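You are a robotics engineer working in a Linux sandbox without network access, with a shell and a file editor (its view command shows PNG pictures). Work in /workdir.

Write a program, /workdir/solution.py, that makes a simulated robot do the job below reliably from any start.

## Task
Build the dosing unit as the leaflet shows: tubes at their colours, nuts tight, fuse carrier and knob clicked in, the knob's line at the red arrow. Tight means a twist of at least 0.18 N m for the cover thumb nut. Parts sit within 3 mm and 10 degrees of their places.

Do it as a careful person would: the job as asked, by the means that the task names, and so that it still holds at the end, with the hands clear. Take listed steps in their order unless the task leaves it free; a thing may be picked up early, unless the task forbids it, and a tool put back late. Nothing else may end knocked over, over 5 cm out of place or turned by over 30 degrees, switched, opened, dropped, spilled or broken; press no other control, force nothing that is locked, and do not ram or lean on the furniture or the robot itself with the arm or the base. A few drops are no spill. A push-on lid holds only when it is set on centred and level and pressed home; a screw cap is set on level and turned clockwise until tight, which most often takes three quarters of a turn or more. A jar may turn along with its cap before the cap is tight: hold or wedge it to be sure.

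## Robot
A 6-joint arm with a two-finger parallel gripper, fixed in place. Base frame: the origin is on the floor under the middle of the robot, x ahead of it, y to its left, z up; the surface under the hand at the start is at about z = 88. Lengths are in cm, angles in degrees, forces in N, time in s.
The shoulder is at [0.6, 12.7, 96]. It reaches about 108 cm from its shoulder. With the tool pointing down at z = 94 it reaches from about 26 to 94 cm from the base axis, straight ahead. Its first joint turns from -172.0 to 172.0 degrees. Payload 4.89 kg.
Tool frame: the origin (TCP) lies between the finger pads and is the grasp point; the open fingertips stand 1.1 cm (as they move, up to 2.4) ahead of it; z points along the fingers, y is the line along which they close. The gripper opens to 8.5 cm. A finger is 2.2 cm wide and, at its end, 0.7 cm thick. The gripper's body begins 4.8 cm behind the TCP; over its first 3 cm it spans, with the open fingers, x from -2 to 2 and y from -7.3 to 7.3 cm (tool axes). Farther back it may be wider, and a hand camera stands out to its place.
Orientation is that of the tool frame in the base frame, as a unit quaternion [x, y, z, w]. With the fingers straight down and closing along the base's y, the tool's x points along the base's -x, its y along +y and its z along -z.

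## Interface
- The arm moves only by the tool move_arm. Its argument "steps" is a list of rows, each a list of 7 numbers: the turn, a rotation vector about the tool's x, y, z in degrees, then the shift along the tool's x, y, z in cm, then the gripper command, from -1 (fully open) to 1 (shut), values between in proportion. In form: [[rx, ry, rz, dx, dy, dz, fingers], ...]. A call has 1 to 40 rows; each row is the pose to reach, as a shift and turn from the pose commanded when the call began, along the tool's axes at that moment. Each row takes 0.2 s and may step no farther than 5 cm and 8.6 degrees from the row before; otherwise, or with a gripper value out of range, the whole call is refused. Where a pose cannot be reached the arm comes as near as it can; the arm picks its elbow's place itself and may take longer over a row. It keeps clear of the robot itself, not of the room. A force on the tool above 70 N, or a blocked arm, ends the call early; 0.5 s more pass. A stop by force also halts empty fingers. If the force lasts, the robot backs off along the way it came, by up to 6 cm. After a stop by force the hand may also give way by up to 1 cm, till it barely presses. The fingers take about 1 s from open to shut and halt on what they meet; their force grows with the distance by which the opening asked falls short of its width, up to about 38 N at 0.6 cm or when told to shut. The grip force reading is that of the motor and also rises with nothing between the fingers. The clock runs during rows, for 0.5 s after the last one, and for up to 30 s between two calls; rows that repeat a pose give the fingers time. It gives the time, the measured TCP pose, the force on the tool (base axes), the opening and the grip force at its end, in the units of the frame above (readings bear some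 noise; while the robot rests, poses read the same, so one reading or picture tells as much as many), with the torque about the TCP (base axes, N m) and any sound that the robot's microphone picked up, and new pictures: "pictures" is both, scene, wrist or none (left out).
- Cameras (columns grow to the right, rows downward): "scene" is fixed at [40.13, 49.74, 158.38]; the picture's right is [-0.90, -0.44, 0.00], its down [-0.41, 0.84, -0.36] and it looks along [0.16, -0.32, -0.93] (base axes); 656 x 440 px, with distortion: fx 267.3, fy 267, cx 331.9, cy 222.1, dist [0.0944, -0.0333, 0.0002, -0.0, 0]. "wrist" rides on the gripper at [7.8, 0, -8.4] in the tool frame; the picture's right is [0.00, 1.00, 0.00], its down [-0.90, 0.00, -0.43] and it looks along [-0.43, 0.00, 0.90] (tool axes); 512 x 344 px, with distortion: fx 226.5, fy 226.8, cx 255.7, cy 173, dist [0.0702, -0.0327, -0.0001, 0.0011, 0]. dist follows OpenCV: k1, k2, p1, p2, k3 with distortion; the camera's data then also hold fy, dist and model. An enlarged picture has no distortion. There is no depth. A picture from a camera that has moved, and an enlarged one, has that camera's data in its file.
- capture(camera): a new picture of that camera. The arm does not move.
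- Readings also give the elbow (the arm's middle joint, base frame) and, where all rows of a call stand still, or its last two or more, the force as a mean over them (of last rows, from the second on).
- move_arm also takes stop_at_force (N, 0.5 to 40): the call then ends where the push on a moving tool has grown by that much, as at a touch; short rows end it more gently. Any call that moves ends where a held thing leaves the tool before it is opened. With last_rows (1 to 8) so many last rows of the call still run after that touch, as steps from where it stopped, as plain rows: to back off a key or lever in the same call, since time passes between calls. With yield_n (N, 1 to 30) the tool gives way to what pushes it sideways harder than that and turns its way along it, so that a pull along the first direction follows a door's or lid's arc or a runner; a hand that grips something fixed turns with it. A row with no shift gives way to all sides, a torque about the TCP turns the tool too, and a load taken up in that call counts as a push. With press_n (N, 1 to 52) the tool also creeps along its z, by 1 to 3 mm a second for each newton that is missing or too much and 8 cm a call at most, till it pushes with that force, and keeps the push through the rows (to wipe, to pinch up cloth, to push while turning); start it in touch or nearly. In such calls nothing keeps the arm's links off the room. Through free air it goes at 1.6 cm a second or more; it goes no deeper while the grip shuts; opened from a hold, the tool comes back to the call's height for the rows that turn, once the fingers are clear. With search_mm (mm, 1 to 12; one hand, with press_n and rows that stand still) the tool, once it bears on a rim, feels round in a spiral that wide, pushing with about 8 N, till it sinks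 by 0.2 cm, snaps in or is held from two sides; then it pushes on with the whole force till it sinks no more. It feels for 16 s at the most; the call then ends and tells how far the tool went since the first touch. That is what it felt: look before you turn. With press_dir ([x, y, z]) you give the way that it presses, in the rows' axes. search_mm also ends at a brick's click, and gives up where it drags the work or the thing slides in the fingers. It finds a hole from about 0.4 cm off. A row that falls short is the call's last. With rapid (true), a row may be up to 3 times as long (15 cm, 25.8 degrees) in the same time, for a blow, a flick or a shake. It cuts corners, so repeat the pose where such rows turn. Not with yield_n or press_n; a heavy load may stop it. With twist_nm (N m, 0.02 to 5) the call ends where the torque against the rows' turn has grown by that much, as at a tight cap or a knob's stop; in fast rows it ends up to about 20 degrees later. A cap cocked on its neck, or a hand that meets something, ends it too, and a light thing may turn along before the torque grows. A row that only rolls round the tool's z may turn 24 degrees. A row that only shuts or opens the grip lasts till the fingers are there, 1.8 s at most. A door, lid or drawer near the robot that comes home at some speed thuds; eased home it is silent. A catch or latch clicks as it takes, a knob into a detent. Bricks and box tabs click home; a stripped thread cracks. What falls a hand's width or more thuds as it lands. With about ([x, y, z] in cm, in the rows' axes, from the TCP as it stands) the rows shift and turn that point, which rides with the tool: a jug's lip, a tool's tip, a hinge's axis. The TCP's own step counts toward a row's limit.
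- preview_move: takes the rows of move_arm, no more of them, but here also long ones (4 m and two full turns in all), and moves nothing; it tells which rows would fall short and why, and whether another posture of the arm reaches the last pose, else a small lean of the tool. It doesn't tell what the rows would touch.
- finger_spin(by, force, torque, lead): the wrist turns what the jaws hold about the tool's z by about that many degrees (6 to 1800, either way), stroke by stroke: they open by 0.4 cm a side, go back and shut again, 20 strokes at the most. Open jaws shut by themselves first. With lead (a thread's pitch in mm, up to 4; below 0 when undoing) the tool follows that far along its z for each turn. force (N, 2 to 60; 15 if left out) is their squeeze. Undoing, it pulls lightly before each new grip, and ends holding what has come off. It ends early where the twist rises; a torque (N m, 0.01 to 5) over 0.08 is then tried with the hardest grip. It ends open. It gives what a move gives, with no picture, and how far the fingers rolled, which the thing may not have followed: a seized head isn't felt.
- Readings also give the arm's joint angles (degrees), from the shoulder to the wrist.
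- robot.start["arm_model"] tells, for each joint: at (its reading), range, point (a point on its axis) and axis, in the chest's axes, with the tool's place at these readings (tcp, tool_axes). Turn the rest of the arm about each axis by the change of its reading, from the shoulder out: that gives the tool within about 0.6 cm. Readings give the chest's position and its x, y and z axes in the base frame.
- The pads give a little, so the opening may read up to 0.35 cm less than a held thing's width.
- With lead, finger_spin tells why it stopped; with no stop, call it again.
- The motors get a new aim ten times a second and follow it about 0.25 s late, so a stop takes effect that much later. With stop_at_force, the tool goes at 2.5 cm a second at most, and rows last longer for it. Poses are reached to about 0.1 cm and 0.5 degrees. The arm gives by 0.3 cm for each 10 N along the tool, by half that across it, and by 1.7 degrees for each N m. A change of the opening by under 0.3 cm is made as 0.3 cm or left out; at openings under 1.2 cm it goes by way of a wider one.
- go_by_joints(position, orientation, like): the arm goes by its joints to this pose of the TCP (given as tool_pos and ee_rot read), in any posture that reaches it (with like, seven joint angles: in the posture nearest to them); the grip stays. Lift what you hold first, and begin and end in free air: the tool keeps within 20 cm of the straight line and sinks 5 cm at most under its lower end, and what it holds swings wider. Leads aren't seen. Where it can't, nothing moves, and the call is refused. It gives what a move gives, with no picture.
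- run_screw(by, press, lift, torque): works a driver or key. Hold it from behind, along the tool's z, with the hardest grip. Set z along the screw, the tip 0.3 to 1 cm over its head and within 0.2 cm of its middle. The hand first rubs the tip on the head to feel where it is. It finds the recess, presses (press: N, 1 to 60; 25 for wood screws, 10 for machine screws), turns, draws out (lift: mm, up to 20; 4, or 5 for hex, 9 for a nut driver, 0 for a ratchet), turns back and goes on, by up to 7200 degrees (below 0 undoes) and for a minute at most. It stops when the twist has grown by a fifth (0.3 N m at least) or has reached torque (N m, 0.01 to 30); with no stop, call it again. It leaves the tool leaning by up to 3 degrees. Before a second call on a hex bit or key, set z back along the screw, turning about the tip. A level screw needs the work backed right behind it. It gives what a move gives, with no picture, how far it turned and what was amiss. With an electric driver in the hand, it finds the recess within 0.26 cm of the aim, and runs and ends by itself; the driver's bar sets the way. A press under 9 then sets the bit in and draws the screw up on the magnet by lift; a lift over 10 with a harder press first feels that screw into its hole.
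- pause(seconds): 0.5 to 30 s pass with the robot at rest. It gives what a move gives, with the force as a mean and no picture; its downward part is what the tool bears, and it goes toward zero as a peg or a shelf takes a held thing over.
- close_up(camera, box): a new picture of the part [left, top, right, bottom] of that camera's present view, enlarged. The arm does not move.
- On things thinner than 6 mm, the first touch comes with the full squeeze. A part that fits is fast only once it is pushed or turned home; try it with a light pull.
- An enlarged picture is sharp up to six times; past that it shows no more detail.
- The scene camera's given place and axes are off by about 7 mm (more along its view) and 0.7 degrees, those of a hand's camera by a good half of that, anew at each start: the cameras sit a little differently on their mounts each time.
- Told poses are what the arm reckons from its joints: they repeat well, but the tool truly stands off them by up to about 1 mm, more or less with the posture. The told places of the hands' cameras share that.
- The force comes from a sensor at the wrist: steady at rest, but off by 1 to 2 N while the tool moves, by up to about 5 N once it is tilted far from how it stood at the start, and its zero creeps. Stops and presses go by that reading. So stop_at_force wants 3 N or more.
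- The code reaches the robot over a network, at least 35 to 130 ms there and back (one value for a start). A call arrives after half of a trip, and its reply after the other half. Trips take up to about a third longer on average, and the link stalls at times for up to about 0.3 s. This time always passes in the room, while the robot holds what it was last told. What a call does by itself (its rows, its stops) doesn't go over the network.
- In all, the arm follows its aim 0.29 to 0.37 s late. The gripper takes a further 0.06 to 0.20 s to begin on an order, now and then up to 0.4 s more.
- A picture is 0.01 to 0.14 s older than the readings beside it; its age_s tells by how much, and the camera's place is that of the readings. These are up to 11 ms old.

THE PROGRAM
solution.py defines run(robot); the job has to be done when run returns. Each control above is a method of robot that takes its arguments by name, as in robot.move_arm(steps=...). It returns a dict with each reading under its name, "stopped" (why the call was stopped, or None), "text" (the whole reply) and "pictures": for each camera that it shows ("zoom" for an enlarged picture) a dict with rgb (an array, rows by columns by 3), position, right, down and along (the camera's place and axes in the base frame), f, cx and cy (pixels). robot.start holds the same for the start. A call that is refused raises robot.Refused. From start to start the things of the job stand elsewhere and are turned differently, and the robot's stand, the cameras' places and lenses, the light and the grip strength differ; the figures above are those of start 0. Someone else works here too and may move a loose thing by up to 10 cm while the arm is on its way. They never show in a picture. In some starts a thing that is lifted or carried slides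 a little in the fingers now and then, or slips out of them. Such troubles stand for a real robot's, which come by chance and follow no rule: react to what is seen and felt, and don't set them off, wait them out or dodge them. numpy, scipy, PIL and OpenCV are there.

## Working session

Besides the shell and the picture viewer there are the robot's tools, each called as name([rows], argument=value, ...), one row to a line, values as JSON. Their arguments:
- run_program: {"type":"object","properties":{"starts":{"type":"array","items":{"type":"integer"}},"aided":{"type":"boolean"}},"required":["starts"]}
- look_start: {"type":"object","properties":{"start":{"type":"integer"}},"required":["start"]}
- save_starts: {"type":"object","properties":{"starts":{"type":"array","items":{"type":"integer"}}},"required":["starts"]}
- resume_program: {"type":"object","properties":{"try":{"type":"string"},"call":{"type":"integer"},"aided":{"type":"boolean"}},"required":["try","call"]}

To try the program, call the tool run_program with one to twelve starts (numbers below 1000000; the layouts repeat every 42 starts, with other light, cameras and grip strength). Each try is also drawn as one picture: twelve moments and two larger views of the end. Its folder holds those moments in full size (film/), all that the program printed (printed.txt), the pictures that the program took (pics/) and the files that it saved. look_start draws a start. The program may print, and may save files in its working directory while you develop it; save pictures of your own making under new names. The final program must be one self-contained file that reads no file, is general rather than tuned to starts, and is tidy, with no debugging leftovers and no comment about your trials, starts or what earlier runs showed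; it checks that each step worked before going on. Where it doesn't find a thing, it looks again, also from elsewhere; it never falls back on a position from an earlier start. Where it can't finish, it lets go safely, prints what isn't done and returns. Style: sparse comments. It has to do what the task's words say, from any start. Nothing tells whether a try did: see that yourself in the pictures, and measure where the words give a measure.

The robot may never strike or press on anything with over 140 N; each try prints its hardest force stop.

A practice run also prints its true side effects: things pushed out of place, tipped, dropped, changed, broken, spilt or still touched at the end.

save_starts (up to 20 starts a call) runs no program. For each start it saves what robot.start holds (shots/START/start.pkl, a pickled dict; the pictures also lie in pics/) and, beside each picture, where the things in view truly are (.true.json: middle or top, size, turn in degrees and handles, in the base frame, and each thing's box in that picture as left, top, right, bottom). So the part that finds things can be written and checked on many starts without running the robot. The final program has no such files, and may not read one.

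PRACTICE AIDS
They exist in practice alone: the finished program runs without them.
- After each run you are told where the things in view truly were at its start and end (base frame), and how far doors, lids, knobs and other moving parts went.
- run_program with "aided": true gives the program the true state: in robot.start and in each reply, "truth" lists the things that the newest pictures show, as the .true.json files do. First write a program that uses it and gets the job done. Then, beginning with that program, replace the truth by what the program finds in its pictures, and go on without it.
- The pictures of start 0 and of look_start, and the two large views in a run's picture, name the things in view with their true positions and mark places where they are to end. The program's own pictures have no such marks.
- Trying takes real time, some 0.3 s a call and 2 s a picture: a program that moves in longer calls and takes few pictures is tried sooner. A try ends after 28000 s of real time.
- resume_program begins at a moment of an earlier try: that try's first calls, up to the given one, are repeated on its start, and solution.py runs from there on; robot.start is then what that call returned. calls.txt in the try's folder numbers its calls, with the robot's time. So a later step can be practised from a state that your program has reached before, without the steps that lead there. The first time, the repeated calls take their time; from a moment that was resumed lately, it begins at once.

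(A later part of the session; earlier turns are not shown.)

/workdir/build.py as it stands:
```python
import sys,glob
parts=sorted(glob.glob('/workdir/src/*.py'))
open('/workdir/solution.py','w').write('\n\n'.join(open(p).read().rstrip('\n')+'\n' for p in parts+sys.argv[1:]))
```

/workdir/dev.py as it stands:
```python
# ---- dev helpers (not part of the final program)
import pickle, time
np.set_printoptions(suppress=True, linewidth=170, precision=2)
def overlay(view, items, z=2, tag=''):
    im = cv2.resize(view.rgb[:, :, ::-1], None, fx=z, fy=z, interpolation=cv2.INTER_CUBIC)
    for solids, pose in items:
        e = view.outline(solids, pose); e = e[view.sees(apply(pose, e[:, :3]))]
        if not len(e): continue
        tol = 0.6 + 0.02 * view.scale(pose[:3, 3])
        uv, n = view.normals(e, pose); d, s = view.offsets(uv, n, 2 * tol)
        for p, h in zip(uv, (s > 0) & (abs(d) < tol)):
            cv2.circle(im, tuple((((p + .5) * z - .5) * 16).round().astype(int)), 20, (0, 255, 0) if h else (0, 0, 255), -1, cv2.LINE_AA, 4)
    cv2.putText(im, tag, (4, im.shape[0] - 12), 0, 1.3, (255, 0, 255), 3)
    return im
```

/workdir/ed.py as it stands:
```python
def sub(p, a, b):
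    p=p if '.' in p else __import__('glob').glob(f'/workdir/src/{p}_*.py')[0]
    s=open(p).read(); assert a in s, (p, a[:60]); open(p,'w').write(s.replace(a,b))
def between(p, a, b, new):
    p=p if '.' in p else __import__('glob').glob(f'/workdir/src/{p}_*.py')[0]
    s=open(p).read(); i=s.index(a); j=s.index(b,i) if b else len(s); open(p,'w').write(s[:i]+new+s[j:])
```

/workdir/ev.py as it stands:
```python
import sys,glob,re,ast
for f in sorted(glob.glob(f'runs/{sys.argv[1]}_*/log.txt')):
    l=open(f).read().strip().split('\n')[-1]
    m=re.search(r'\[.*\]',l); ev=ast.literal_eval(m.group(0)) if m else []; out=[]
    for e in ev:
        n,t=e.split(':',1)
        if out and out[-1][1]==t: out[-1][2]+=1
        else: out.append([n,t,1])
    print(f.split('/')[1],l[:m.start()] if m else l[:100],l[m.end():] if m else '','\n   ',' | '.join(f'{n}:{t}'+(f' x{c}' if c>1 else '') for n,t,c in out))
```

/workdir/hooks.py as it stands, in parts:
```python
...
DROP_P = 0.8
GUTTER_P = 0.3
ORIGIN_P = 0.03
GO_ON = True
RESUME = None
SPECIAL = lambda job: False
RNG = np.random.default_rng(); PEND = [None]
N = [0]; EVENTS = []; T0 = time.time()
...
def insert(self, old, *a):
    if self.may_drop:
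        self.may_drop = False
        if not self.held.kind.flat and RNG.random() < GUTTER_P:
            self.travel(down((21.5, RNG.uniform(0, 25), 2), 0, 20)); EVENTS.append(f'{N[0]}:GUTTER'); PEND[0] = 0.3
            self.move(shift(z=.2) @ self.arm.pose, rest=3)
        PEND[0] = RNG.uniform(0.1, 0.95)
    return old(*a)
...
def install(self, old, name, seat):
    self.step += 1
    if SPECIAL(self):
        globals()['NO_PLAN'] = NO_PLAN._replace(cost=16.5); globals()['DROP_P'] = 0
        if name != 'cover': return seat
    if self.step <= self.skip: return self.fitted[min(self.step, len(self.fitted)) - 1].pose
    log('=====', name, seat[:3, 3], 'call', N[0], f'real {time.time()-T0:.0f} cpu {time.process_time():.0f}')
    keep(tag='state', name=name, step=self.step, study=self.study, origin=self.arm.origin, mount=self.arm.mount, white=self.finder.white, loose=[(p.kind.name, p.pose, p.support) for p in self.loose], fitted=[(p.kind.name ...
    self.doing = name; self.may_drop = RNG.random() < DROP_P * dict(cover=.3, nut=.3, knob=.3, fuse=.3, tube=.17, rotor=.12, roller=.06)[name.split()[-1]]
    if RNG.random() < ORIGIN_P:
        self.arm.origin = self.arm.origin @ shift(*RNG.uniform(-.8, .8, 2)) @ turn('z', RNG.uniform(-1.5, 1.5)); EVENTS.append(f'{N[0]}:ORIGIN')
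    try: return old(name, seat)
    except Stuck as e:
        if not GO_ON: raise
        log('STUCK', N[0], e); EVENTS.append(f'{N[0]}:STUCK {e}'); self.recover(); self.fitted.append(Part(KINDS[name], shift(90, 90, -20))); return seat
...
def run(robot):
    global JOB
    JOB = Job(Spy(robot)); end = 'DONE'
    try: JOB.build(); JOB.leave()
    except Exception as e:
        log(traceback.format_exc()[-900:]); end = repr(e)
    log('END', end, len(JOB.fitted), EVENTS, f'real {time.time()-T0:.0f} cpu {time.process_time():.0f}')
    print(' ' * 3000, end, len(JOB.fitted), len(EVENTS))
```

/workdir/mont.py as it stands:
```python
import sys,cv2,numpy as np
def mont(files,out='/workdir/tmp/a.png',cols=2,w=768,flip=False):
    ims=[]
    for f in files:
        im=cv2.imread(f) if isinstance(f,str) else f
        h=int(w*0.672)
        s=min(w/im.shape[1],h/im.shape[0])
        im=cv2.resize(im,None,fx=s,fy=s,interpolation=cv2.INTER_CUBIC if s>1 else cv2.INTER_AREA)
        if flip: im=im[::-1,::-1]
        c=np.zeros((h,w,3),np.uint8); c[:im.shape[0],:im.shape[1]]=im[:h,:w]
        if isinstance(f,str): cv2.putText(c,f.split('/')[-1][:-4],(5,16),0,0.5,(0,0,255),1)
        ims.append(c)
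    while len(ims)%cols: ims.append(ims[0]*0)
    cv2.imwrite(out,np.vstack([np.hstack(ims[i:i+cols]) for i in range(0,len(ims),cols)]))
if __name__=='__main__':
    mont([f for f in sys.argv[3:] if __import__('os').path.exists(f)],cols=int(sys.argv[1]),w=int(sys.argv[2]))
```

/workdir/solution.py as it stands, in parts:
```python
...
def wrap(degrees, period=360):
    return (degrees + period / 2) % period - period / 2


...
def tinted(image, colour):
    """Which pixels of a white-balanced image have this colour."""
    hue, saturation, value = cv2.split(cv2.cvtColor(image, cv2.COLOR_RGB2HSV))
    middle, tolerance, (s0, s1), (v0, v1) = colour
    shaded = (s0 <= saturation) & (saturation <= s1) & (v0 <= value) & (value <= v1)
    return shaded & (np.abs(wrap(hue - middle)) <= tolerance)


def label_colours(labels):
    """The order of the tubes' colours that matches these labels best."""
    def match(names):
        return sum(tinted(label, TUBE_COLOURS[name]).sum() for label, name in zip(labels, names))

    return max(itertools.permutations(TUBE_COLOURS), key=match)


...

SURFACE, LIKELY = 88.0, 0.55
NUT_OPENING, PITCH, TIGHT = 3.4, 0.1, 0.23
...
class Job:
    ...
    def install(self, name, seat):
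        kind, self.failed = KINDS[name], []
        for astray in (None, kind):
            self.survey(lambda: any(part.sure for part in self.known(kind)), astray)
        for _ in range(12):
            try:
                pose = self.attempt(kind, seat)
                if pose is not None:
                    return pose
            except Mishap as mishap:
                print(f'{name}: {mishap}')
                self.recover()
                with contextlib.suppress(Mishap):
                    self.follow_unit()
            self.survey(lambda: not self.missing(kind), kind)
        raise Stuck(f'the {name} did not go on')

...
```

View /workdir/tmp/a.png

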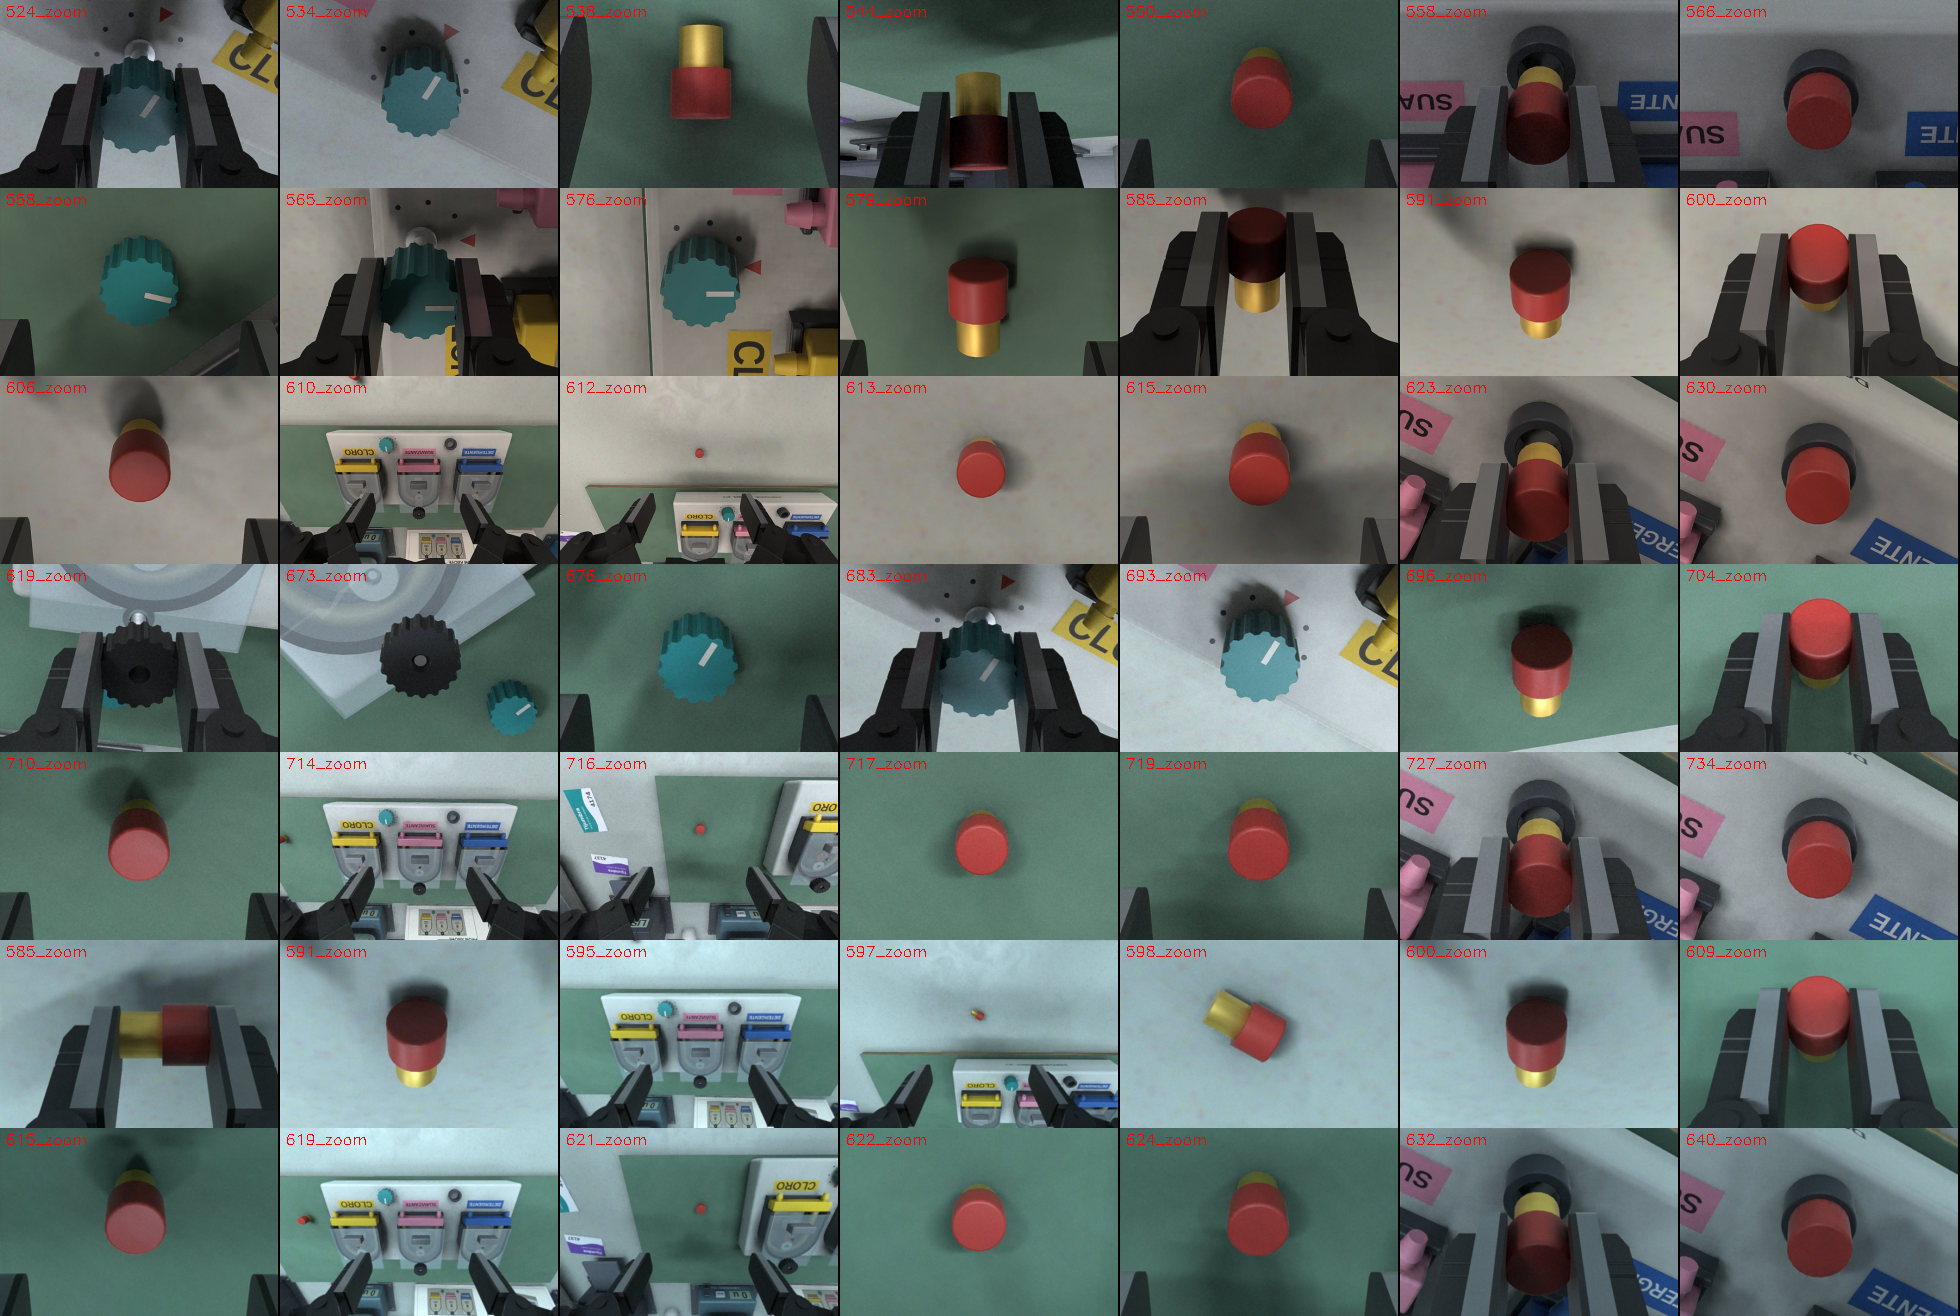

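```bash
cd /workdir && cat > tmp/t23.py <<'E'
import cv2,numpy as np
for run,w,ps in (('310','610',['606','591','615','576']),('317','714',['710','696','719','693']),('314','595',['591','600','615','624'])):
    d=f'runs/027_start{run}/pics/'; W=np.float32(cv2.imread(d+w+'_zoom.png')[:,:,::-1]); white=np.median(W[118:128,105:160],(0,1))
    for p in ps:
        im=cv2.GaussianBlur(np.float32(cv2.imread(d+p+'_zoom.png')[:,:,::-1]),(0,0),1)/white
        a=np.arange(10)*.628; P=im[np.int32(172+36*np.sin(a)),np.int32(256+36*np.cos(a))][None]
        h=cv2.cvtColor(np.float32(P),cv2.COLOR_RGB2HSV)[0]
        print(run,p,np.int32((h[:,0]+90)%360-90),h[:,1].round(2),h[:,2].round(1))
E
python3 tmp/t23.py; grep -n "tint(\|spill(\|tinted(" src/*.py
```

```text
310 606 [0 0 0 0 0 0 0 2 2 0] [0.47 0.5  0.5  0.5  0.5  0.49 0.51 0.67 0.67 0.49] [0.6 0.7 0.7 0.8 0.8 0.7 0.6 0.4 0.4 0.6]
310 591 [2 2 1 1 0 3 4 4 4 3] [0.57 0.68 0.63 0.57 0.57 0.59 0.58 0.6  0.58 0.58] [0.4 0.7 0.9 0.9 0.8 0.3 0.3 0.3 0.3 0.3]
310 615 [1 1 1 1 2 1 1 2 2 1] [0.67 0.68 0.67 0.69 0.68 0.66 0.64 0.65 0.65 0.65] [0.8 0.7 0.7 0.7 0.7 0.8 0.8 0.6 0.6 0.7]
310 576 [185  57 184 184 185 186 185 183 184 185] [0.5  0.01 0.49 0.49 0.48 0.46 0.46 0.47 0.49 0.5 ] [0.5 0.8 0.5 0.5 0.5 0.5 0.5 0.5 0.5 0.5]
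317 710 [-2 -2 -1  0  0  0  1  3  4  1] [0.44 0.44 0.47 0.48 0.48 0.48 0.63 0.67 0.63 0.58] [0.8 0.9 0.9 0.9 0.8 0.8 0.6 0.3 0.3 0.7]
317 696 [ 6  0 -1  0  1  5  6  6  3  7] [0.59 0.53 0.51 0.55 0.62 0.59 0.57 0.61 0.65 0.62] [0.2 0.7 0.9 0.9 0.8 0.3 0.2 0.2 0.2 0.2]
317 719 [0 1 1 0 2 1 0 0 2 0] [0.65 0.68 0.67 0.66 0.67 0.66 0.56 0.65 0.67 0.59] [0.8 0.8 0.8 0.8 0.8 0.8 0.9 0.8 0.7 0.8]
317 693 [186 187 188 185 186 187 187 186 188 246] [0.37 0.36 0.38 0.37 0.39 0.39 0.39 0.38 0.38 0.01] [0.8 0.8 0.8 0.8 0.8 0.8 0.8 0.8 0.8 1.1]
314 591 [3 1 1 0 0 1 3 3 1 3] [0.56 0.64 0.61 0.51 0.48 0.55 0.52 0.54 0.53 0.53] [0.3 0.7 0.7 0.8 0.8 0.3 0.3 0.3 0.3 0.3]
314 600 [1 1 1 0 0 1 3 3 2 1] [0.55 0.64 0.61 0.51 0.49 0.56 0.54 0.54 0.55 0.55] [0.3 0.6 0.7 0.8 0.7 0.3 0.3 0.3 0.3 0.3]
314 615 [0 0 0 0 0 0 0 2 2 1] [0.44 0.46 0.49 0.51 0.5  0.48 0.47 0.66 0.67 0.63] [0.7 0.7 0.7 0.7 0.7 0.7 0.7 0.4 0.3 0.5]
314 624 [1 1 1 1 1 1 0 2 2 0] [0.66 0.67 0.67 0.67 0.67 0.67 0.57 0.66 0.67 0.61] [0.7 0.7 0.7 0.7 0.7 0.7 0.7 0.6 0.6 0.7]
src/c_vision.py:212:def tinted(image, colour):
src/c_vision.py:223:        return sum(tinted(label, TUBE_COLOURS[name]).sum() for label, name in zip(labels, names))
src/e_bench.py:55:    def tint(self, kind, view, point):
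src/e_bench.py:59:        return tinted(sample(view.smooth, ring[None]) / self.white, kind.colour).mean()
src/e_bench.py:61:    def spill(self, kind, view, point):
src/e_bench.py:64:        return tinted(view.colours(ring) / self.white, kind.colour).mean()
src/e_bench.py:69:            mask = np.uint8(tinted(view.smooth / self.white, kind.colour))
src/e_bench.py:82:                  for point in spot_outlines(view, outlines, z, least) if self.tint(kind, view, point) > share]
src/e_bench.py:133:            stands_out = kind.count > 1 or kind.flat or self.spill(kind, view, part.at) < 0.15
src/e_bench.py:134:            if self.tint(kind, view, part.at) > 0.35 and stands_out and buried < 0.25:
```

```bash
cd /workdir && awk '{if($2-p>9) print $0, "gap", $2-p; p=$2}' runs/027_start317/calls.txt | tr '\n' ';'; ls runs/027_start317/pics/*.png | sed -n '52,112p' | xargs -n1 basename | tr '\n' ' '; python3 mont.py 8 245 $(ls runs/027_start317/pics/*.png | sed -n '54,117p')
```

```text
163 274.3 s move_arm gap 33;165 306.4 s move_arm gap 32;185 362.9 s move_arm gap 35.2;187 395.7 s move_arm gap 32.7;190 430.5 s move_arm gap 33.5;193 463.4 s move_arm gap 31.6;199 509.8 s move_arm gap 35.6;202 548.8 s move_arm gap 37.7;206 589.0 s move_arm gap 37.7;210 629.4 s move_arm gap 37.6;214 669.4 s move_arm gap 37.3;222 715.5 s move_arm gap 32.9;225 748.5 s move_arm gap 31.7;248 809.5 s move_arm gap 36.1;251 842.3 s move_arm gap 31.5;074_zoom.png 077_zoom.png 078_zoom.png 081_zoom.png 090_zoom.png 097_zoom.png 101_zoom.png 110_zoom.png 117_zoom.png 121_zoom.png 130_zoom.png 137_zoom.png 141_zoom.png 149_zoom.png 156_zoom.png 159_zoom.png 167_zoom.png 174_zoom.png 178_zoom.png 188_zoom.png 190_zoom.png 191_zoom.png 192_zoom.png 195_zoom.png 202_zoom.png 204_zoom.png 205_zoom.png 206_zoom.png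 207_zoom.png 208_zoom.png 209_zoom.png 210_zoom.png 211_zoom.png 213_zoom.png 214_zoom.png 216_zoom.png 217_zoom.png 220_zoom.png 224_zoom.png 228_zoom.png 235_zoom.png 239_zoom.png 244_zoom.png 249_zoom.png 254_zoom.png 263_zoom.png 267_zoom.png 274_zoom.png 276_zoom.png 277_zoom.png 278_zoom.png 279_zoom.png 280_zoom.png 281_zoom.png 282_zoom.png 283_zoom.png 284_zoom.png 285_zoom.png 286_zoom.png 288_zoom.png 289_zoom.png 
```

View /workdir/tmp/a.png

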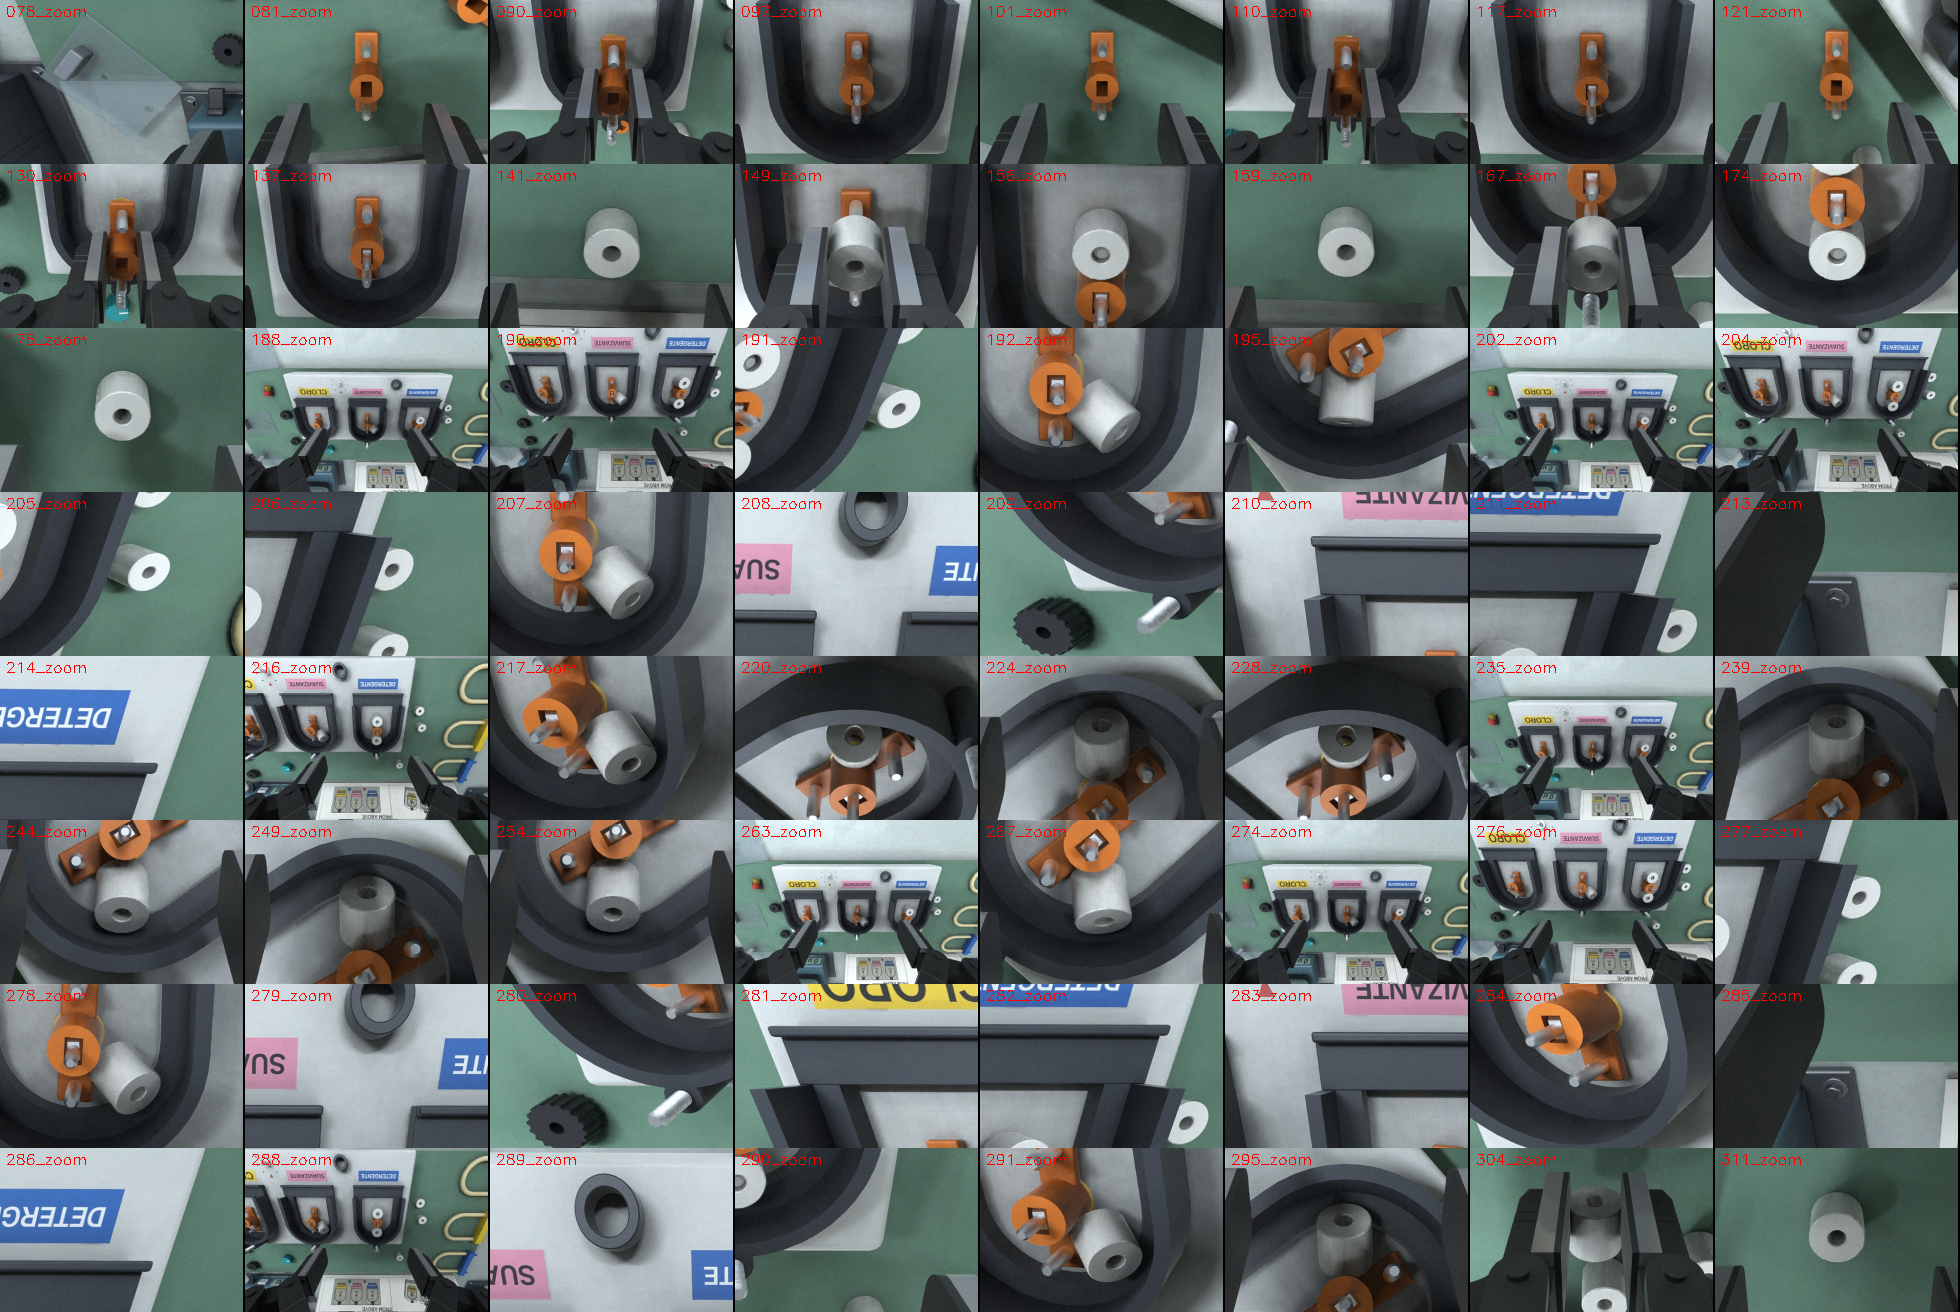

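```bash
cd /workdir && cat > tmp/e1.py <<'E'
import sys; sys.path.insert(0,'.')
from ed import *
between('c','def tinted(','def label_colours','''def tinted(image, colour, sheen=0.0):
    """Which pixels of a white-balanced image have this colour, allowing for a sheen that pales it."""
    hue, saturation, value = cv2.split(cv2.cvtColor(image, cv2.COLOR_RGB2HSV))
    middle, tolerance, (s0, s1), (v0, v1) = colour
    shaded = (s0 * (1 - sheen) <= saturation) & (saturation <= s1) & (v0 <= value) & (value <= v1)
    return shaded & (np.abs(wrap(hue - middle)) <= tolerance)


''')
sub('e',"ring[None]) / self.white, kind.colour).mean()","ring[None]) / self.white, kind.colour, 0 if kind.grey else 0.35).mean()")
sub('g',"        for _ in range(12):\n            try:","        for _ in range(ATTEMPTS):\n            try:")
sub('g',"SURFACE, LIKELY = 88.0, 0.55","SURFACE, LIKELY, ATTEMPTS = 88.0, 0.55, 18")
sub('hooks.py',"        PEND[0] = RNG.uniform(0.1, 0.95)","        PEND[0] = RNG.uniform(*WHEN)")
sub('hooks.py',"GO_ON = True","GO_ON = True\nWHEN = (0.6, 0.99)\nLAST = 9\nODDS = dict(cover=.3, nut=.3, knob=.3, fuse=.3, tube=.17, rotor=.25, roller=.6)")
sub('hooks.py',"DROP_P * dict(cover=.3, nut=.3, knob=.3, fuse=.3, tube=.17, rotor=.12, roller=.06)[","DROP_P * ODDS[")
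sub('hooks.py',"    self.step += 1\n","    self.step += 1\n    if self.step > LAST: return seat\n")
sub('hooks.py',"GUTTER_P = 0.3","GUTTER_P = 0.15")
sub('hooks.py',"ORIGIN_P = 0.03","ORIGIN_P = 0")
sub('hooks.py',"print(' ' * 3000, end","print(end")
E
python3 tmp/e1.py; python3 build.py dev.py hooks.py; python3 -c "exec(open('solution.py').read())"; rm -f runs/025_start229/views.pkl.bak
```

```text
(no output)
```

run_program(starts=[340,345,350,355,360,365], aided=true)

```text
start 340: the program ran to its end; ended at 683 s after 401 calls; force stops 0; side effects: none; picture: runs/028_start340/film.png
truly, at the start (base frame, cm): pump rotor middle [83.4, 19.0, 90.2], turned -48.0 degrees; pump roller middle [53.8, 21.1, 88.8], turned 44.0 degrees; pump roller middle [77.8, 14.1, 90.0], turned -113.0 degrees; detergent tube cartridge middle [83.0, 36.1, 90.0], turned -180.0 degrees; pump cover middle [54.1, -37.3, 89.6], turned 179.0 degrees; pump rotor middle [82.2, 2.7, 90.2], turned -108.0 degrees; pump roller middle [83.7, 24.2, 90.0], turned -109.0 degrees; pump roller middle [69.3, 23.9, 90.0], turned -77.0 degrees; softener tube cartridge middle [49.6, 35.6, 88.8], turned 109.0 degrees; pump cover middle [72.0, -30.8, 90.0], turned 0.0 degrees; pump rotor middle [82.4, -12.7, 90.2], turned 38.0 degrees; pump roller middle [64.8, 22.3, 90.0], turned 157.0 degrees; pump roller middle [76.9, 6.3, 90.0], turned 116.0 degrees; bleach tube cartridge middle [72.0, 36.1, 90.0], turned -180.0 degrees; pump cover middle [88.6, -32.3, 89.8], turned -176.0 degrees; cover thumb nut middle [73.7, -21.6, 89.9], turned 39.0 degrees
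truly, at the end (base frame, cm): pump rotor middle [68.5, -9.8, 95.1], turned -89.0 degrees; pump roller middle [66.7, 13.8, 95.3], turned 45.0 degrees; pump roller middle [70.3, 2.0, 95.3], turned -71.0 degrees; detergent tube cartridge middle [83.0, 36.1, 90.0], turned -180.0 degrees; pump cover middle [54.1, -37.3, 89.6], turned 180.0 degrees; pump rotor middle [68.5, 2.0, 95.1], turned -90.0 degrees; pump roller middle [70.3, -9.8, 95.3], turned 59.0 degrees; pump roller middle [70.2, 13.8, 95.3], turned -112.0 degrees; softener tube cartridge middle [49.6, 35.6, 88.8], turned 109.0 degrees; pump cover middle [72.0, -30.8, 90.0], turned 0.0 degrees; pump rotor middle [68.5, 13.9, 95.1], turned 90.0 degrees; pump roller middle [66.7, 2.0, 95.3], turned -109.0 degrees; pump roller middle [66.7, -9.8, 95.3], turned 25.0 degrees; bleach tube cartridge middle [72.0, 36.1, 90.0], turned -180.0 degrees; pump cover middle [88.7, -32.3, 89.8], turned -176.0 degrees; cover thumb nut middle [73.7, -21.6, 89.9], turned 39.0 degrees
rotor: it is no longer there
rotor: it left the fingers
roller: it left the fingers
roller: it left the fingers
roller: it left the fingers
roller: it left the fingers
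roller: it left the fingers
DONE 9 7

start 345: the program ran to its end; ended at 2445 s after 1150 calls; force stops 0; side effects: doser unit roller11 is still touched; picture: runs/028_start345/film.png
truly, at the start (base frame, cm): pump rotor middle [77.4, 7.3, 90.2], turned 152.0 degrees; pump roller middle [59.5, 19.8, 90.0], turned -90.0 degrees; pump roller middle [64.5, 19.8, 90.0], turned -90.0 degrees; detergent tube cartridge middle [83.0, 31.1, 90.0], turned -180.0 degrees; pump cover middle [50.4, -27.6, 89.5], turned 118.0 degrees; pump rotor middle [83.5, 1.5, 90.2], turned 10.0 degrees; pump roller middle [69.5, 19.8, 90.0], turned -90.0 degrees; pump roller middle [74.5, 19.8, 90.0], turned -90.0 degrees; softener tube cartridge middle [51.4, 32.6, 88.8], turned -174.0 degrees; pump cover middle [72.0, -35.8, 90.0], turned 0.0 degrees; pump rotor middle [78.2, -12.4, 90.2], turned -165.0 degrees; pump roller middle [78.6, 16.3, 90.0], turned 153.0 degrees; pump roller middle [83.5, 17.1, 90.0], turned 144.0 degrees; bleach tube cartridge middle [72.0, 31.1, 90.0], turned -180.0 degrees; pump cover middle [84.7, -36.4, 90.0], turned 41.0 degrees; cover thumb nut middle [73.2, -26.9, 89.9], turned 106.0 degrees
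truly, at the end (base frame, cm): pump rotor middle [68.5, -3.0, 95.1], turned -89.0 degrees; pump roller middle [65.3, 18.1, 90.0], turned -170.0 degrees; pump roller middle [66.7, 8.8, 95.3], turned -29.0 degrees; detergent tube cartridge middle [83.0, 31.1, 90.0], turned -180.0 degrees; pump cover middle [50.4, -27.6, 89.4], turned 118.0 degrees; pump rotor middle [68.5, 8.8, 95.1], turned 89.0 degrees; pump roller middle [69.0, -1.3, 94.8], turned -113.0 degrees; pump roller middle [70.2, -3.0, 97.8], turned 82.0 degrees; softener tube cartridge middle [51.4, 32.6, 88.8], turned -174.0 degrees; pump rotor middle [68.9, -13.3, 94.9], turned -39.0 degrees; pump roller middle [78.6, 16.3, 90.0], turned 153.0 degrees; pump roller middle [70.3, 8.8, 95.3], turned 80.0 degrees; bleach tube cartridge middle [72.0, 31.1, 90.0], turned -180.0 degrees; pump cover middle [84.7, -36.4, 90.0], turned 41.0 degrees; cover thumb nut middle [73.2, -26.9, 89.9], turned 106.0 degrees; dose knob middle [84.7, -20.2, 90.0], turned 30.0 degrees
rotor: it left the fingers
rotor: it is no longer there
rotor: there was no room to take it
rotor: it is no longer there
rotor: it is no longer there
rotor: it is no longer there
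rotor: it is no longer there
rotor: there was no room to take it
rotor: it is no longer there
rotor: it is no longer there
roller: it left the fingers
roller: the fingers met something
roller: it left the fingers
roller: the fingers met something
roller: it is no longer there
roller: there was no room to take it
roller: it is no longer there
roller: it did not go on
roller: it did not go on
roller: it is no longer there
AssertionError() 5 22

start 350: the program ran to its end; ended at 1632 s after 1150 calls; force stops 0; side effects: none; picture: runs/028_start350/film.png
truly, at the start (base frame, cm): pump rotor middle [69.7, -54.4, 90.2], turned 32.0 degrees; pump roller middle [52.3, -31.5, 88.8], turned 34.0 degrees; pump roller middle [61.7, -64.6, 90.0], turned 144.0 degrees; detergent tube cartridge middle [80.7, -43.8, 90.0], turned 135.0 degrees; pump cover middle [11.9, -74.0, 89.9], turned 121.0 degrees; pump rotor middle [57.5, -68.7, 90.2], turned -56.0 degrees; pump roller middle [73.5, -47.9, 90.0], turned -160.0 degrees; pump roller middle [59.3, -60.3, 90.0], turned 62.0 degrees; softener tube cartridge middle [60.4, -19.2, 88.8], turned 116.0 degrees; pump cover middle [25.6, -83.3, 90.0], turned -45.0 degrees; pump rotor middle [53.5, -75.1, 90.2], turned 165.0 degrees; pump roller middle [66.5, -61.2, 90.0], turned 25.0 degrees; pump roller middle [66.7, -41.8, 90.0], turned -108.0 degrees; bleach tube cartridge middle [72.9, -36.0, 90.0], turned 135.0 degrees; pump cover middle [32.9, -90.6, 90.0], turned -45.0 degrees; cover thumb nut middle [30.9, -74.3, 89.9], turned -46.0 degrees
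truly, at the end (base frame, cm): pump rotor middle [54.5, -49.3, 95.1], turned 44.0 degrees; pump roller middle [52.3, -31.5, 88.8], turned 34.0 degrees; pump roller middle [72.8, -59.4, 88.8], turned 45.0 degrees; detergent tube cartridge middle [80.7, -43.8, 90.0], turned 135.0 degrees; pump cover middle [11.9, -74.0, 89.9], turned 121.0 degrees; pump rotor middle [46.1, -57.6, 95.1], turned -135.0 degrees; pump roller middle [53.2, -48.0, 95.3], turned 47.0 degrees; pump roller middle [76.3, -55.8, 88.8], turned 41.0 degrees; pump cover middle [25.6, -83.3, 90.0], turned -45.0 degrees; pump rotor middle [37.6, -65.9, 95.1], turned -135.0 degrees; pump roller middle [55.7, -50.6, 95.3], turned 22.0 degrees; bleach tube cartridge middle [72.9, -36.0, 90.0], turned 135.0 degrees; pump cover middle [32.9, -90.6, 90.0], turned -45.0 degrees; cover thumb nut middle [30.9, -74.3, 89.9], turned -46.0 degrees; cover thumb nut middle [37.1, -80.7, 89.9], turned -135.0 degrees; cover thumb nut middle [41.2, -84.8, 89.9], turned -135.0 degrees
rotor: it left the fingers
rotor: it did not go on
rotor: it is no longer there
roller: it left the fingers
roller: it left the fingers
AssertionError() 5 9

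start 355: the program ran to its end; ended at 1068 s after 636 calls; force stops 0; side effects: none; picture: runs/028_start355/film.png
truly, at the start (base frame, cm): pump rotor middle [73.5, 20.0, 90.2], turned 28.0 degrees; pump roller middle [56.8, 18.9, 88.8], turned -110.0 degrees; pump roller middle [77.9, 22.9, 90.0], turned 93.0 degrees; detergent tube cartridge middle [88.0, 31.1, 90.0], turned -180.0 degrees; pump cover middle [56.9, -30.9, 89.5], turned 88.0 degrees; pump rotor middle [88.6, -0.5, 90.2], turned -127.0 degrees; pump roller middle [81.8, -0.5, 90.0], turned 42.0 degrees; pump roller middle [89.5, 22.8, 90.0], turned 115.0 degrees; softener tube cartridge middle [66.0, 31.1, 90.0], turned -180.0 degrees; pump cover middle [77.0, -35.8, 90.0], turned 0.0 degrees; pump rotor middle [83.5, -14.7, 90.2], turned 140.0 degrees; pump roller middle [87.1, 16.4, 90.0], turned -106.0 degrees; pump roller middle [82.1, 12.2, 90.0], turned 120.0 degrees; bleach tube cartridge middle [77.0, 31.1, 90.0], turned -180.0 degrees; pump cover middle [90.6, -37.4, 90.0], turned 104.0 degrees; cover thumb nut middle [77.5, -25.8, 89.9], turned -90.0 degrees
truly, at the end (base frame, cm): pump rotor middle [73.5, -14.8, 95.1], turned -90.0 degrees; pump roller middle [71.7, 8.8, 95.3], turned 105.0 degrees; pump roller middle [75.3, 8.8, 95.3], turned 171.0 degrees; detergent tube cartridge middle [88.0, 31.1, 90.0], turned -180.0 degrees; pump cover middle [56.9, -30.9, 89.5], turned 88.0 degrees; pump rotor middle [73.5, 8.8, 95.1], turned -89.0 degrees; pump roller middle [71.7, -2.9, 95.3], turned 23.0 degrees; pump roller middle [71.6, -14.8, 95.3], turned -135.0 degrees; softener tube cartridge middle [66.0, 31.1, 90.0], turned -180.0 degrees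; pump cover middle [77.0, -35.8, 90.0], turned 0.0 degrees; pump rotor middle [73.5, -3.0, 95.1], turned 89.0 degrees; pump roller middle [75.3, -14.8, 95.3], turned 67.0 degrees; pump roller middle [75.3, -3.0, 95.3], turned -47.0 degrees; bleach tube cartridge middle [77.0, 31.1, 90.0], turned -180.0 degrees; pump cover middle [90.6, -37.4, 90.0], turned 104.0 degrees; cover thumb nut middle [77.5, -25.8, 89.9], turned -90.0 degrees
rotor: it left the fingers
roller: it left the fingers
roller: it left the fingers
roller: it left the fingers
roller: it did not go on
roller: it left the fingers
DONE 9 8

start 360: the program ran to its end; ended at 754 s after 430 calls; force stops 0; side effects: none; picture: runs/028_start360/film.png
truly, at the start (base frame, cm): pump rotor middle [80.3, 18.4, 90.2], turned -33.0 degrees; pump roller middle [54.5, 24.8, 90.0], turned -90.0 degrees; pump roller middle [59.5, 24.8, 90.0], turned -90.0 degrees; detergent tube cartridge middle [78.0, 36.1, 90.0], turned -180.0 degrees; pump cover middle [47.8, -26.4, 89.6], turned -31.0 degrees; pump rotor middle [77.8, 8.4, 90.2], turned 34.0 degrees; pump roller middle [71.9, 9.4, 90.0], turned -167.0 degrees; pump roller middle [75.0, 25.7, 90.0], turned -141.0 degrees; softener tube cartridge middle [46.0, 34.5, 88.8], turned 17.0 degrees; pump cover middle [67.0, -30.8, 90.0], turned 0.0 degrees; pump rotor middle [72.2, -0.3, 90.2], turned -7.0 degrees; pump roller middle [64.0, 23.2, 90.0], turned 64.0 degrees; pump roller middle [65.5, 27.0, 90.0], turned 175.0 degrees; bleach tube cartridge middle [67.0, 36.1, 90.0], turned -180.0 degrees; pump cover middle [79.5, -33.0, 90.0], turned 3.0 degrees; cover thumb nut middle [67.5, -20.8, 89.9], turned -90.0 degrees
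truly, at the end (base frame, cm): pump rotor middle [63.5, 2.0, 95.1], turned -90.0 degrees; pump roller middle [65.2, -9.8, 95.3], turned 42.0 degrees; pump roller middle [65.3, 13.8, 95.3], turned -91.0 degrees; detergent tube cartridge middle [78.0, 36.1, 90.0], turned -180.0 degrees; pump cover middle [47.8, -26.4, 89.6], turned -31.0 degrees; pump rotor middle [63.5, 13.8, 95.1], turned 90.0 degrees; pump roller middle [61.7, -9.8, 95.3], turned -84.0 degrees; pump roller middle [61.7, 13.8, 95.3], turned -158.0 degrees; softener tube cartridge middle [46.0, 34.5, 88.8], turned 17.0 degrees; pump cover middle [67.0, -30.8, 90.0], turned 0.0 degrees; pump rotor middle [63.5, -9.8, 95.1], turned -90.0 degrees; pump roller middle [61.7, 2.0, 95.3], turned 4.0 degrees; pump roller middle [65.2, 2.0, 95.3], turned 146.0 degrees; bleach tube cartridge middle [67.0, 36.1, 90.0], turned -180.0 degrees; pump cover middle [79.5, -33.0, 90.0], turned 3.0 degrees; cover thumb nut middle [67.5, -20.8, 89.9], turned -90.0 degrees
roller: it left the fingers
roller: it left the fingers
roller: it is no longer there
DONE 9 4

start 365: the program ran to its end; ended at 758 s after 404 calls; force stops 0; side effects: none; picture: runs/028_start365/film.png
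truly, at the start (base frame, cm): pump rotor middle [83.6, 2.4, 90.2], turned -37.0 degrees; pump roller middle [56.7, 13.1, 90.0], turned 45.0 degrees; pump roller middle [77.9, 18.0, 90.0], turned -89.0 degrees; detergent tube cartridge middle [83.0, 26.1, 90.0], turned -180.0 degrees; pump cover middle [53.1, -34.4, 89.6], turned -73.0 degrees; pump rotor middle [83.7, 10.3, 90.2], turned -83.0 degrees; pump roller middle [85.3, 16.0, 90.0], turned -68.0 degrees; pump roller middle [82.6, -5.9, 90.0], turned 157.0 degrees; softener tube cartridge middle [61.0, 26.1, 90.0], turned -180.0 degrees; pump cover middle [72.0, -40.8, 90.0], turned 0.0 degrees; pump rotor middle [85.2, -20.4, 90.2], turned 100.0 degrees; pump roller middle [77.2, -8.7, 90.0], turned -112.0 degrees; pump roller middle [77.5, 2.5, 90.0], turned -127.0 degrees; bleach tube cartridge middle [72.0, 26.1, 90.0], turned -180.0 degrees; pump cover middle [83.7, -43.8, 90.0], turned 99.0 degrees; cover thumb nut middle [72.5, -30.8, 89.9], turned -90.0 degrees
truly, at the end (base frame, cm): pump rotor middle [68.5, -19.8, 95.1], turned 93.0 degrees; pump roller middle [70.3, -8.0, 95.3], turned 21.0 degrees; pump roller middle [66.7, 3.9, 95.3], turned -115.0 degrees; detergent tube cartridge middle [83.0, 26.1, 90.0], turned -180.0 degrees; pump cover middle [53.1, -34.4, 89.6], turned -73.0 degrees; pump rotor middle [68.5, 3.8, 95.1], turned -92.0 degrees; pump roller middle [70.3, 3.8, 95.3], turned -81.0 degrees; pump roller middle [66.7, -19.8, 95.3], turned 155.0 degrees; softener tube cartridge middle [61.0, 26.1, 90.0], turned -180.0 degrees; pump cover middle [72.0, -40.8, 90.0], turned 0.0 degrees; pump rotor middle [68.5, -8.0, 95.1], turned 90.0 degrees; pump roller middle [70.3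, -19.6, 95.3], turned -109.0 degrees; pump roller middle [66.7, -8.0, 95.3], turned -144.0 degrees; bleach tube cartridge middle [72.0, 26.1, 90.0], turned -180.0 degrees; pump cover middle [83.7, -43.8, 90.0], turned 99.0 degrees; cover thumb nut middle [72.5, -30.8, 89.9], turned -90.0 degrees
rotor: it left the fingers
roller: it left the fingers
roller: it left the fingers
roller: it left the fingers
roller: there was no room to take it
roller: there was no room to take it
DONE 9 7
```

```bash
cd /workdir && python3 ev.py 028; grep -E "^(plan|MISHAP|STUCK|=====)|^(examine|anyhow).* 0\.[5-9].$" runs/028_start345/log.txt | sed -e 's/  */ /g' | awk '/===== rotor \[ 0. -11.8/{p=1} /STUCK/{if(p){print; exit}} p' | cut -c1-150 | head -70
```

```text
028_start340 END DONE 9   real 1043 cpu 156 
    61:rotor: it is no longer there | 75:rotor: TESTDROP | 155:roller: TESTDROP x5
028_start345 END AssertionError() 5   real 3707 cpu 1287 
    103:rotor: it left the fingers | 112:rotor: it is no longer there | 123:rotor: there was no room to take it | 133:rotor: it is no longer there x4 | 177:rotor: there was no room to take it | 187:rotor: it is no longer there x2 | 296:STUCK no rotor is in sight | 321:roller: TESTDROP | 533:roller: the fingers met something | 578:roller: TESTDROP | 661:roller: the fingers met something | 668:roller: it is no longer there | 680:roller: there was no room to take it | 695:roller: it is no longer there | 1072:roller: it did not go on x2 | 1114:roller: it left the fingers | 1123:roller: it is no longer there
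028_start350 END AssertionError() 5   real 2306 cpu 562 
    88:rotor: TESTDROP | 104:rotor slid 0.2/-15 | 125:rotor: it did not go on | 134:FOLLOWED left 0.26/-0.38 | 153:rotor: it is no longer there | 185:GUTTER | 186:roller: TESTDROP | 777:GUTTER | 778:roller: TESTDROP
028_start355 END DONE 9   real 1541 cpu 257 
    87:rotor: TESTDROP | 166:roller: TESTDROP x2 | 456:roller slid 0.5/-2 | 523:roller: TESTDROP | 560:roller: it did not go on | 563:roller slid 0.2/4 | 610:roller: TESTDROP
028_start360 END DONE 9   real 1185 cpu 187 
    130:roller: TESTDROP x2 | 356:roller: it is no longer there | 374:roller slid 0.3/0
028_start365 END DONE 9   real 1289 cpu 242 
    105:rotor: TESTDROP | 186:roller: TESTDROP | 239:roller slid 0.3/-0 | 272:roller: TESTDROP x2 | 362:roller: there was no room to take it x2
===== rotor [ 0. -11.8 0.06] call 94 real 233 cpu 30
plan 5.0 w1.6 [ 9.68 -9.4 -3.45] yaw105 lean10 tip [ 0.04 -0. 1.1 ] -> [ 0. -11.8 0.06] yaw180.0 tilt0.0
examine 98 rotor [ 9.7 -9.4 -3.5] [ 9.72 -9.35 -4.79] yaw105.2 tilt0.0 0.87
plan 4.3 w1.6 [ 9.72 -9.35 -3.44] yaw105 lean10 tip [0.35 0. 1.03] -> [ 0. -11.8 0.06] yaw0.0 tilt0.0
MISHAP 103 it left the fingers
anyhow 110 rotor [ 0.31 -11.25 0.8 ] yaw-105.0 tilt83.4 0.75
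plan 63.0 w3.774539111668459 [ 0.65 -9.96 0.95] yaw-135 lean0 tip [0.36 0.1 0.22] -> [-21.35 -1.3 -4.38] yaw-105.0 tilt83.4
MISHAP 112 it is no longer there
anyhow 119 rotor [ 0.27 -11.34 0.85] yaw-105.1 tilt87.7 0.74
plan NONE [array([ 0.63, -10.04, 0.9 ])]
MISHAP 123 there was no room to take it
anyhow 130 rotor [ 0.27 -11.25 0.74] yaw-103.2 tilt89.2 0.88
plan 63.8 w3.520053607864451 [ 0.57 -9.93 0.76] yaw-135 lean0 tip [-0.24 -0.07 0.27] -> [-21.31 -1.31 -3.91] yaw-103.2 tilt89.2
MISHAP 133 it is no longer there
anyhow 140 rotor [ 0.27 -11.25 0.7 ] yaw-102.9 tilt89.1 0.86
plan 64.1 w3.51173743862286 [ 0.57 -9.93 0.72] yaw-135 lean0 tip [0.31 0.14 0.44] -> [-21.3 -1.32 -3.9 ] yaw-102.9 tilt89.1
MISHAP 143 it is no longer there
anyhow 150 rotor [ 0.28 -11.25 0.7 ] yaw-102.6 tilt88.6 0.83
plan 64.0 w3.5121266449881015 [ 0.57 -9.93 0.73] yaw-135 lean0 tip [-0.31 -0.14 0.44] -> [-21.29 -1.32 -3.89] yaw-102.6 tilt88.6
MISHAP 153 it is no longer there
anyhow 160 rotor [ 0.29 -11.23 0.69] yaw-102.5 tilt88.5 0.84
plan 64.1 w3.5010005172488445 [ 0.58 -9.91 0.73] yaw-135 lean0 tip [0.27 0.1 0.36] -> [-21.29 -1.32 -3.88] yaw-102.5 tilt88.5
MISHAP 163 it is no longer there
anyhow 170 rotor [ 0.28 -11.26 0.71] yaw-102.7 tilt88.9 0.81
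anyhow 173 rotor [ 0.32 -11.24 0.63] yaw-102.4 tilt88.1 0.83
plan NONE [array([ 0.61, -9.92, 0.67])]
MISHAP 177 there was no room to take it
anyhow 184 rotor [ 0.28 -11.24 0.72] yaw-102.7 tilt88.9 0.85
plan 63.9 w3.509683974913735 [ 0.58 -9.92 0.75] yaw-135 lean0 tip [0.27 0.1 0.36] -> [-21.3 -1.32 -3.9 ] yaw-102.7 tilt88.9
MISHAP 187 it is no longer there
anyhow 194 rotor [ 0.29 -11.26 0.68] yaw-102.5 tilt88.6 0.82
anyhow 197 rotor [ 0.31 -11.25 0.67] yaw-102.2 tilt88.2 0.86
plan 64.2 w3.469696830999794 [ 0.59 -9.93 0.71] yaw-135 lean0 tip [0.26 0.09 0.37] -> [-21.29 -1.32 -3.84] yaw-102.2 tilt88.2
MISHAP 200 it is no longer there
anyhow 207 rotor [ 0.27 -11.27 0.73] yaw-102.7 tilt88.8 0.80
anyhow 210 rotor [ 0.25 -11.26 0.74] yaw-103.0 tilt89.1 0.88
anyhow 218 rotor [ 0.25 -11.32 0.97] yaw-102.5 tilt93.4 0.55
anyhow 222 rotor [ -2.16 -10.35 2.8 ] yaw-104.4 tilt98.4 0.53
anyhow 239 rotor [ 0.12 -10.91 0.57] yaw-100.5 tilt71.0 0.60
anyhow 242 rotor [ 0.17 -11.24 0.82] yaw-103.5 tilt92.6 0.69
anyhow 245 rotor [ -0.26 -11.07 0.75] yaw-102.3 tilt84.9 0.62
anyhow 253 rotor [ 0.27 -11.56 1.09] yaw-103.4 tilt93.6 0.61
anyhow 273 rotor [ 0.14 -11.38 1.31] yaw-105.8 tilt114.5 0.67
STUCK 296 no rotor is in sight
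```

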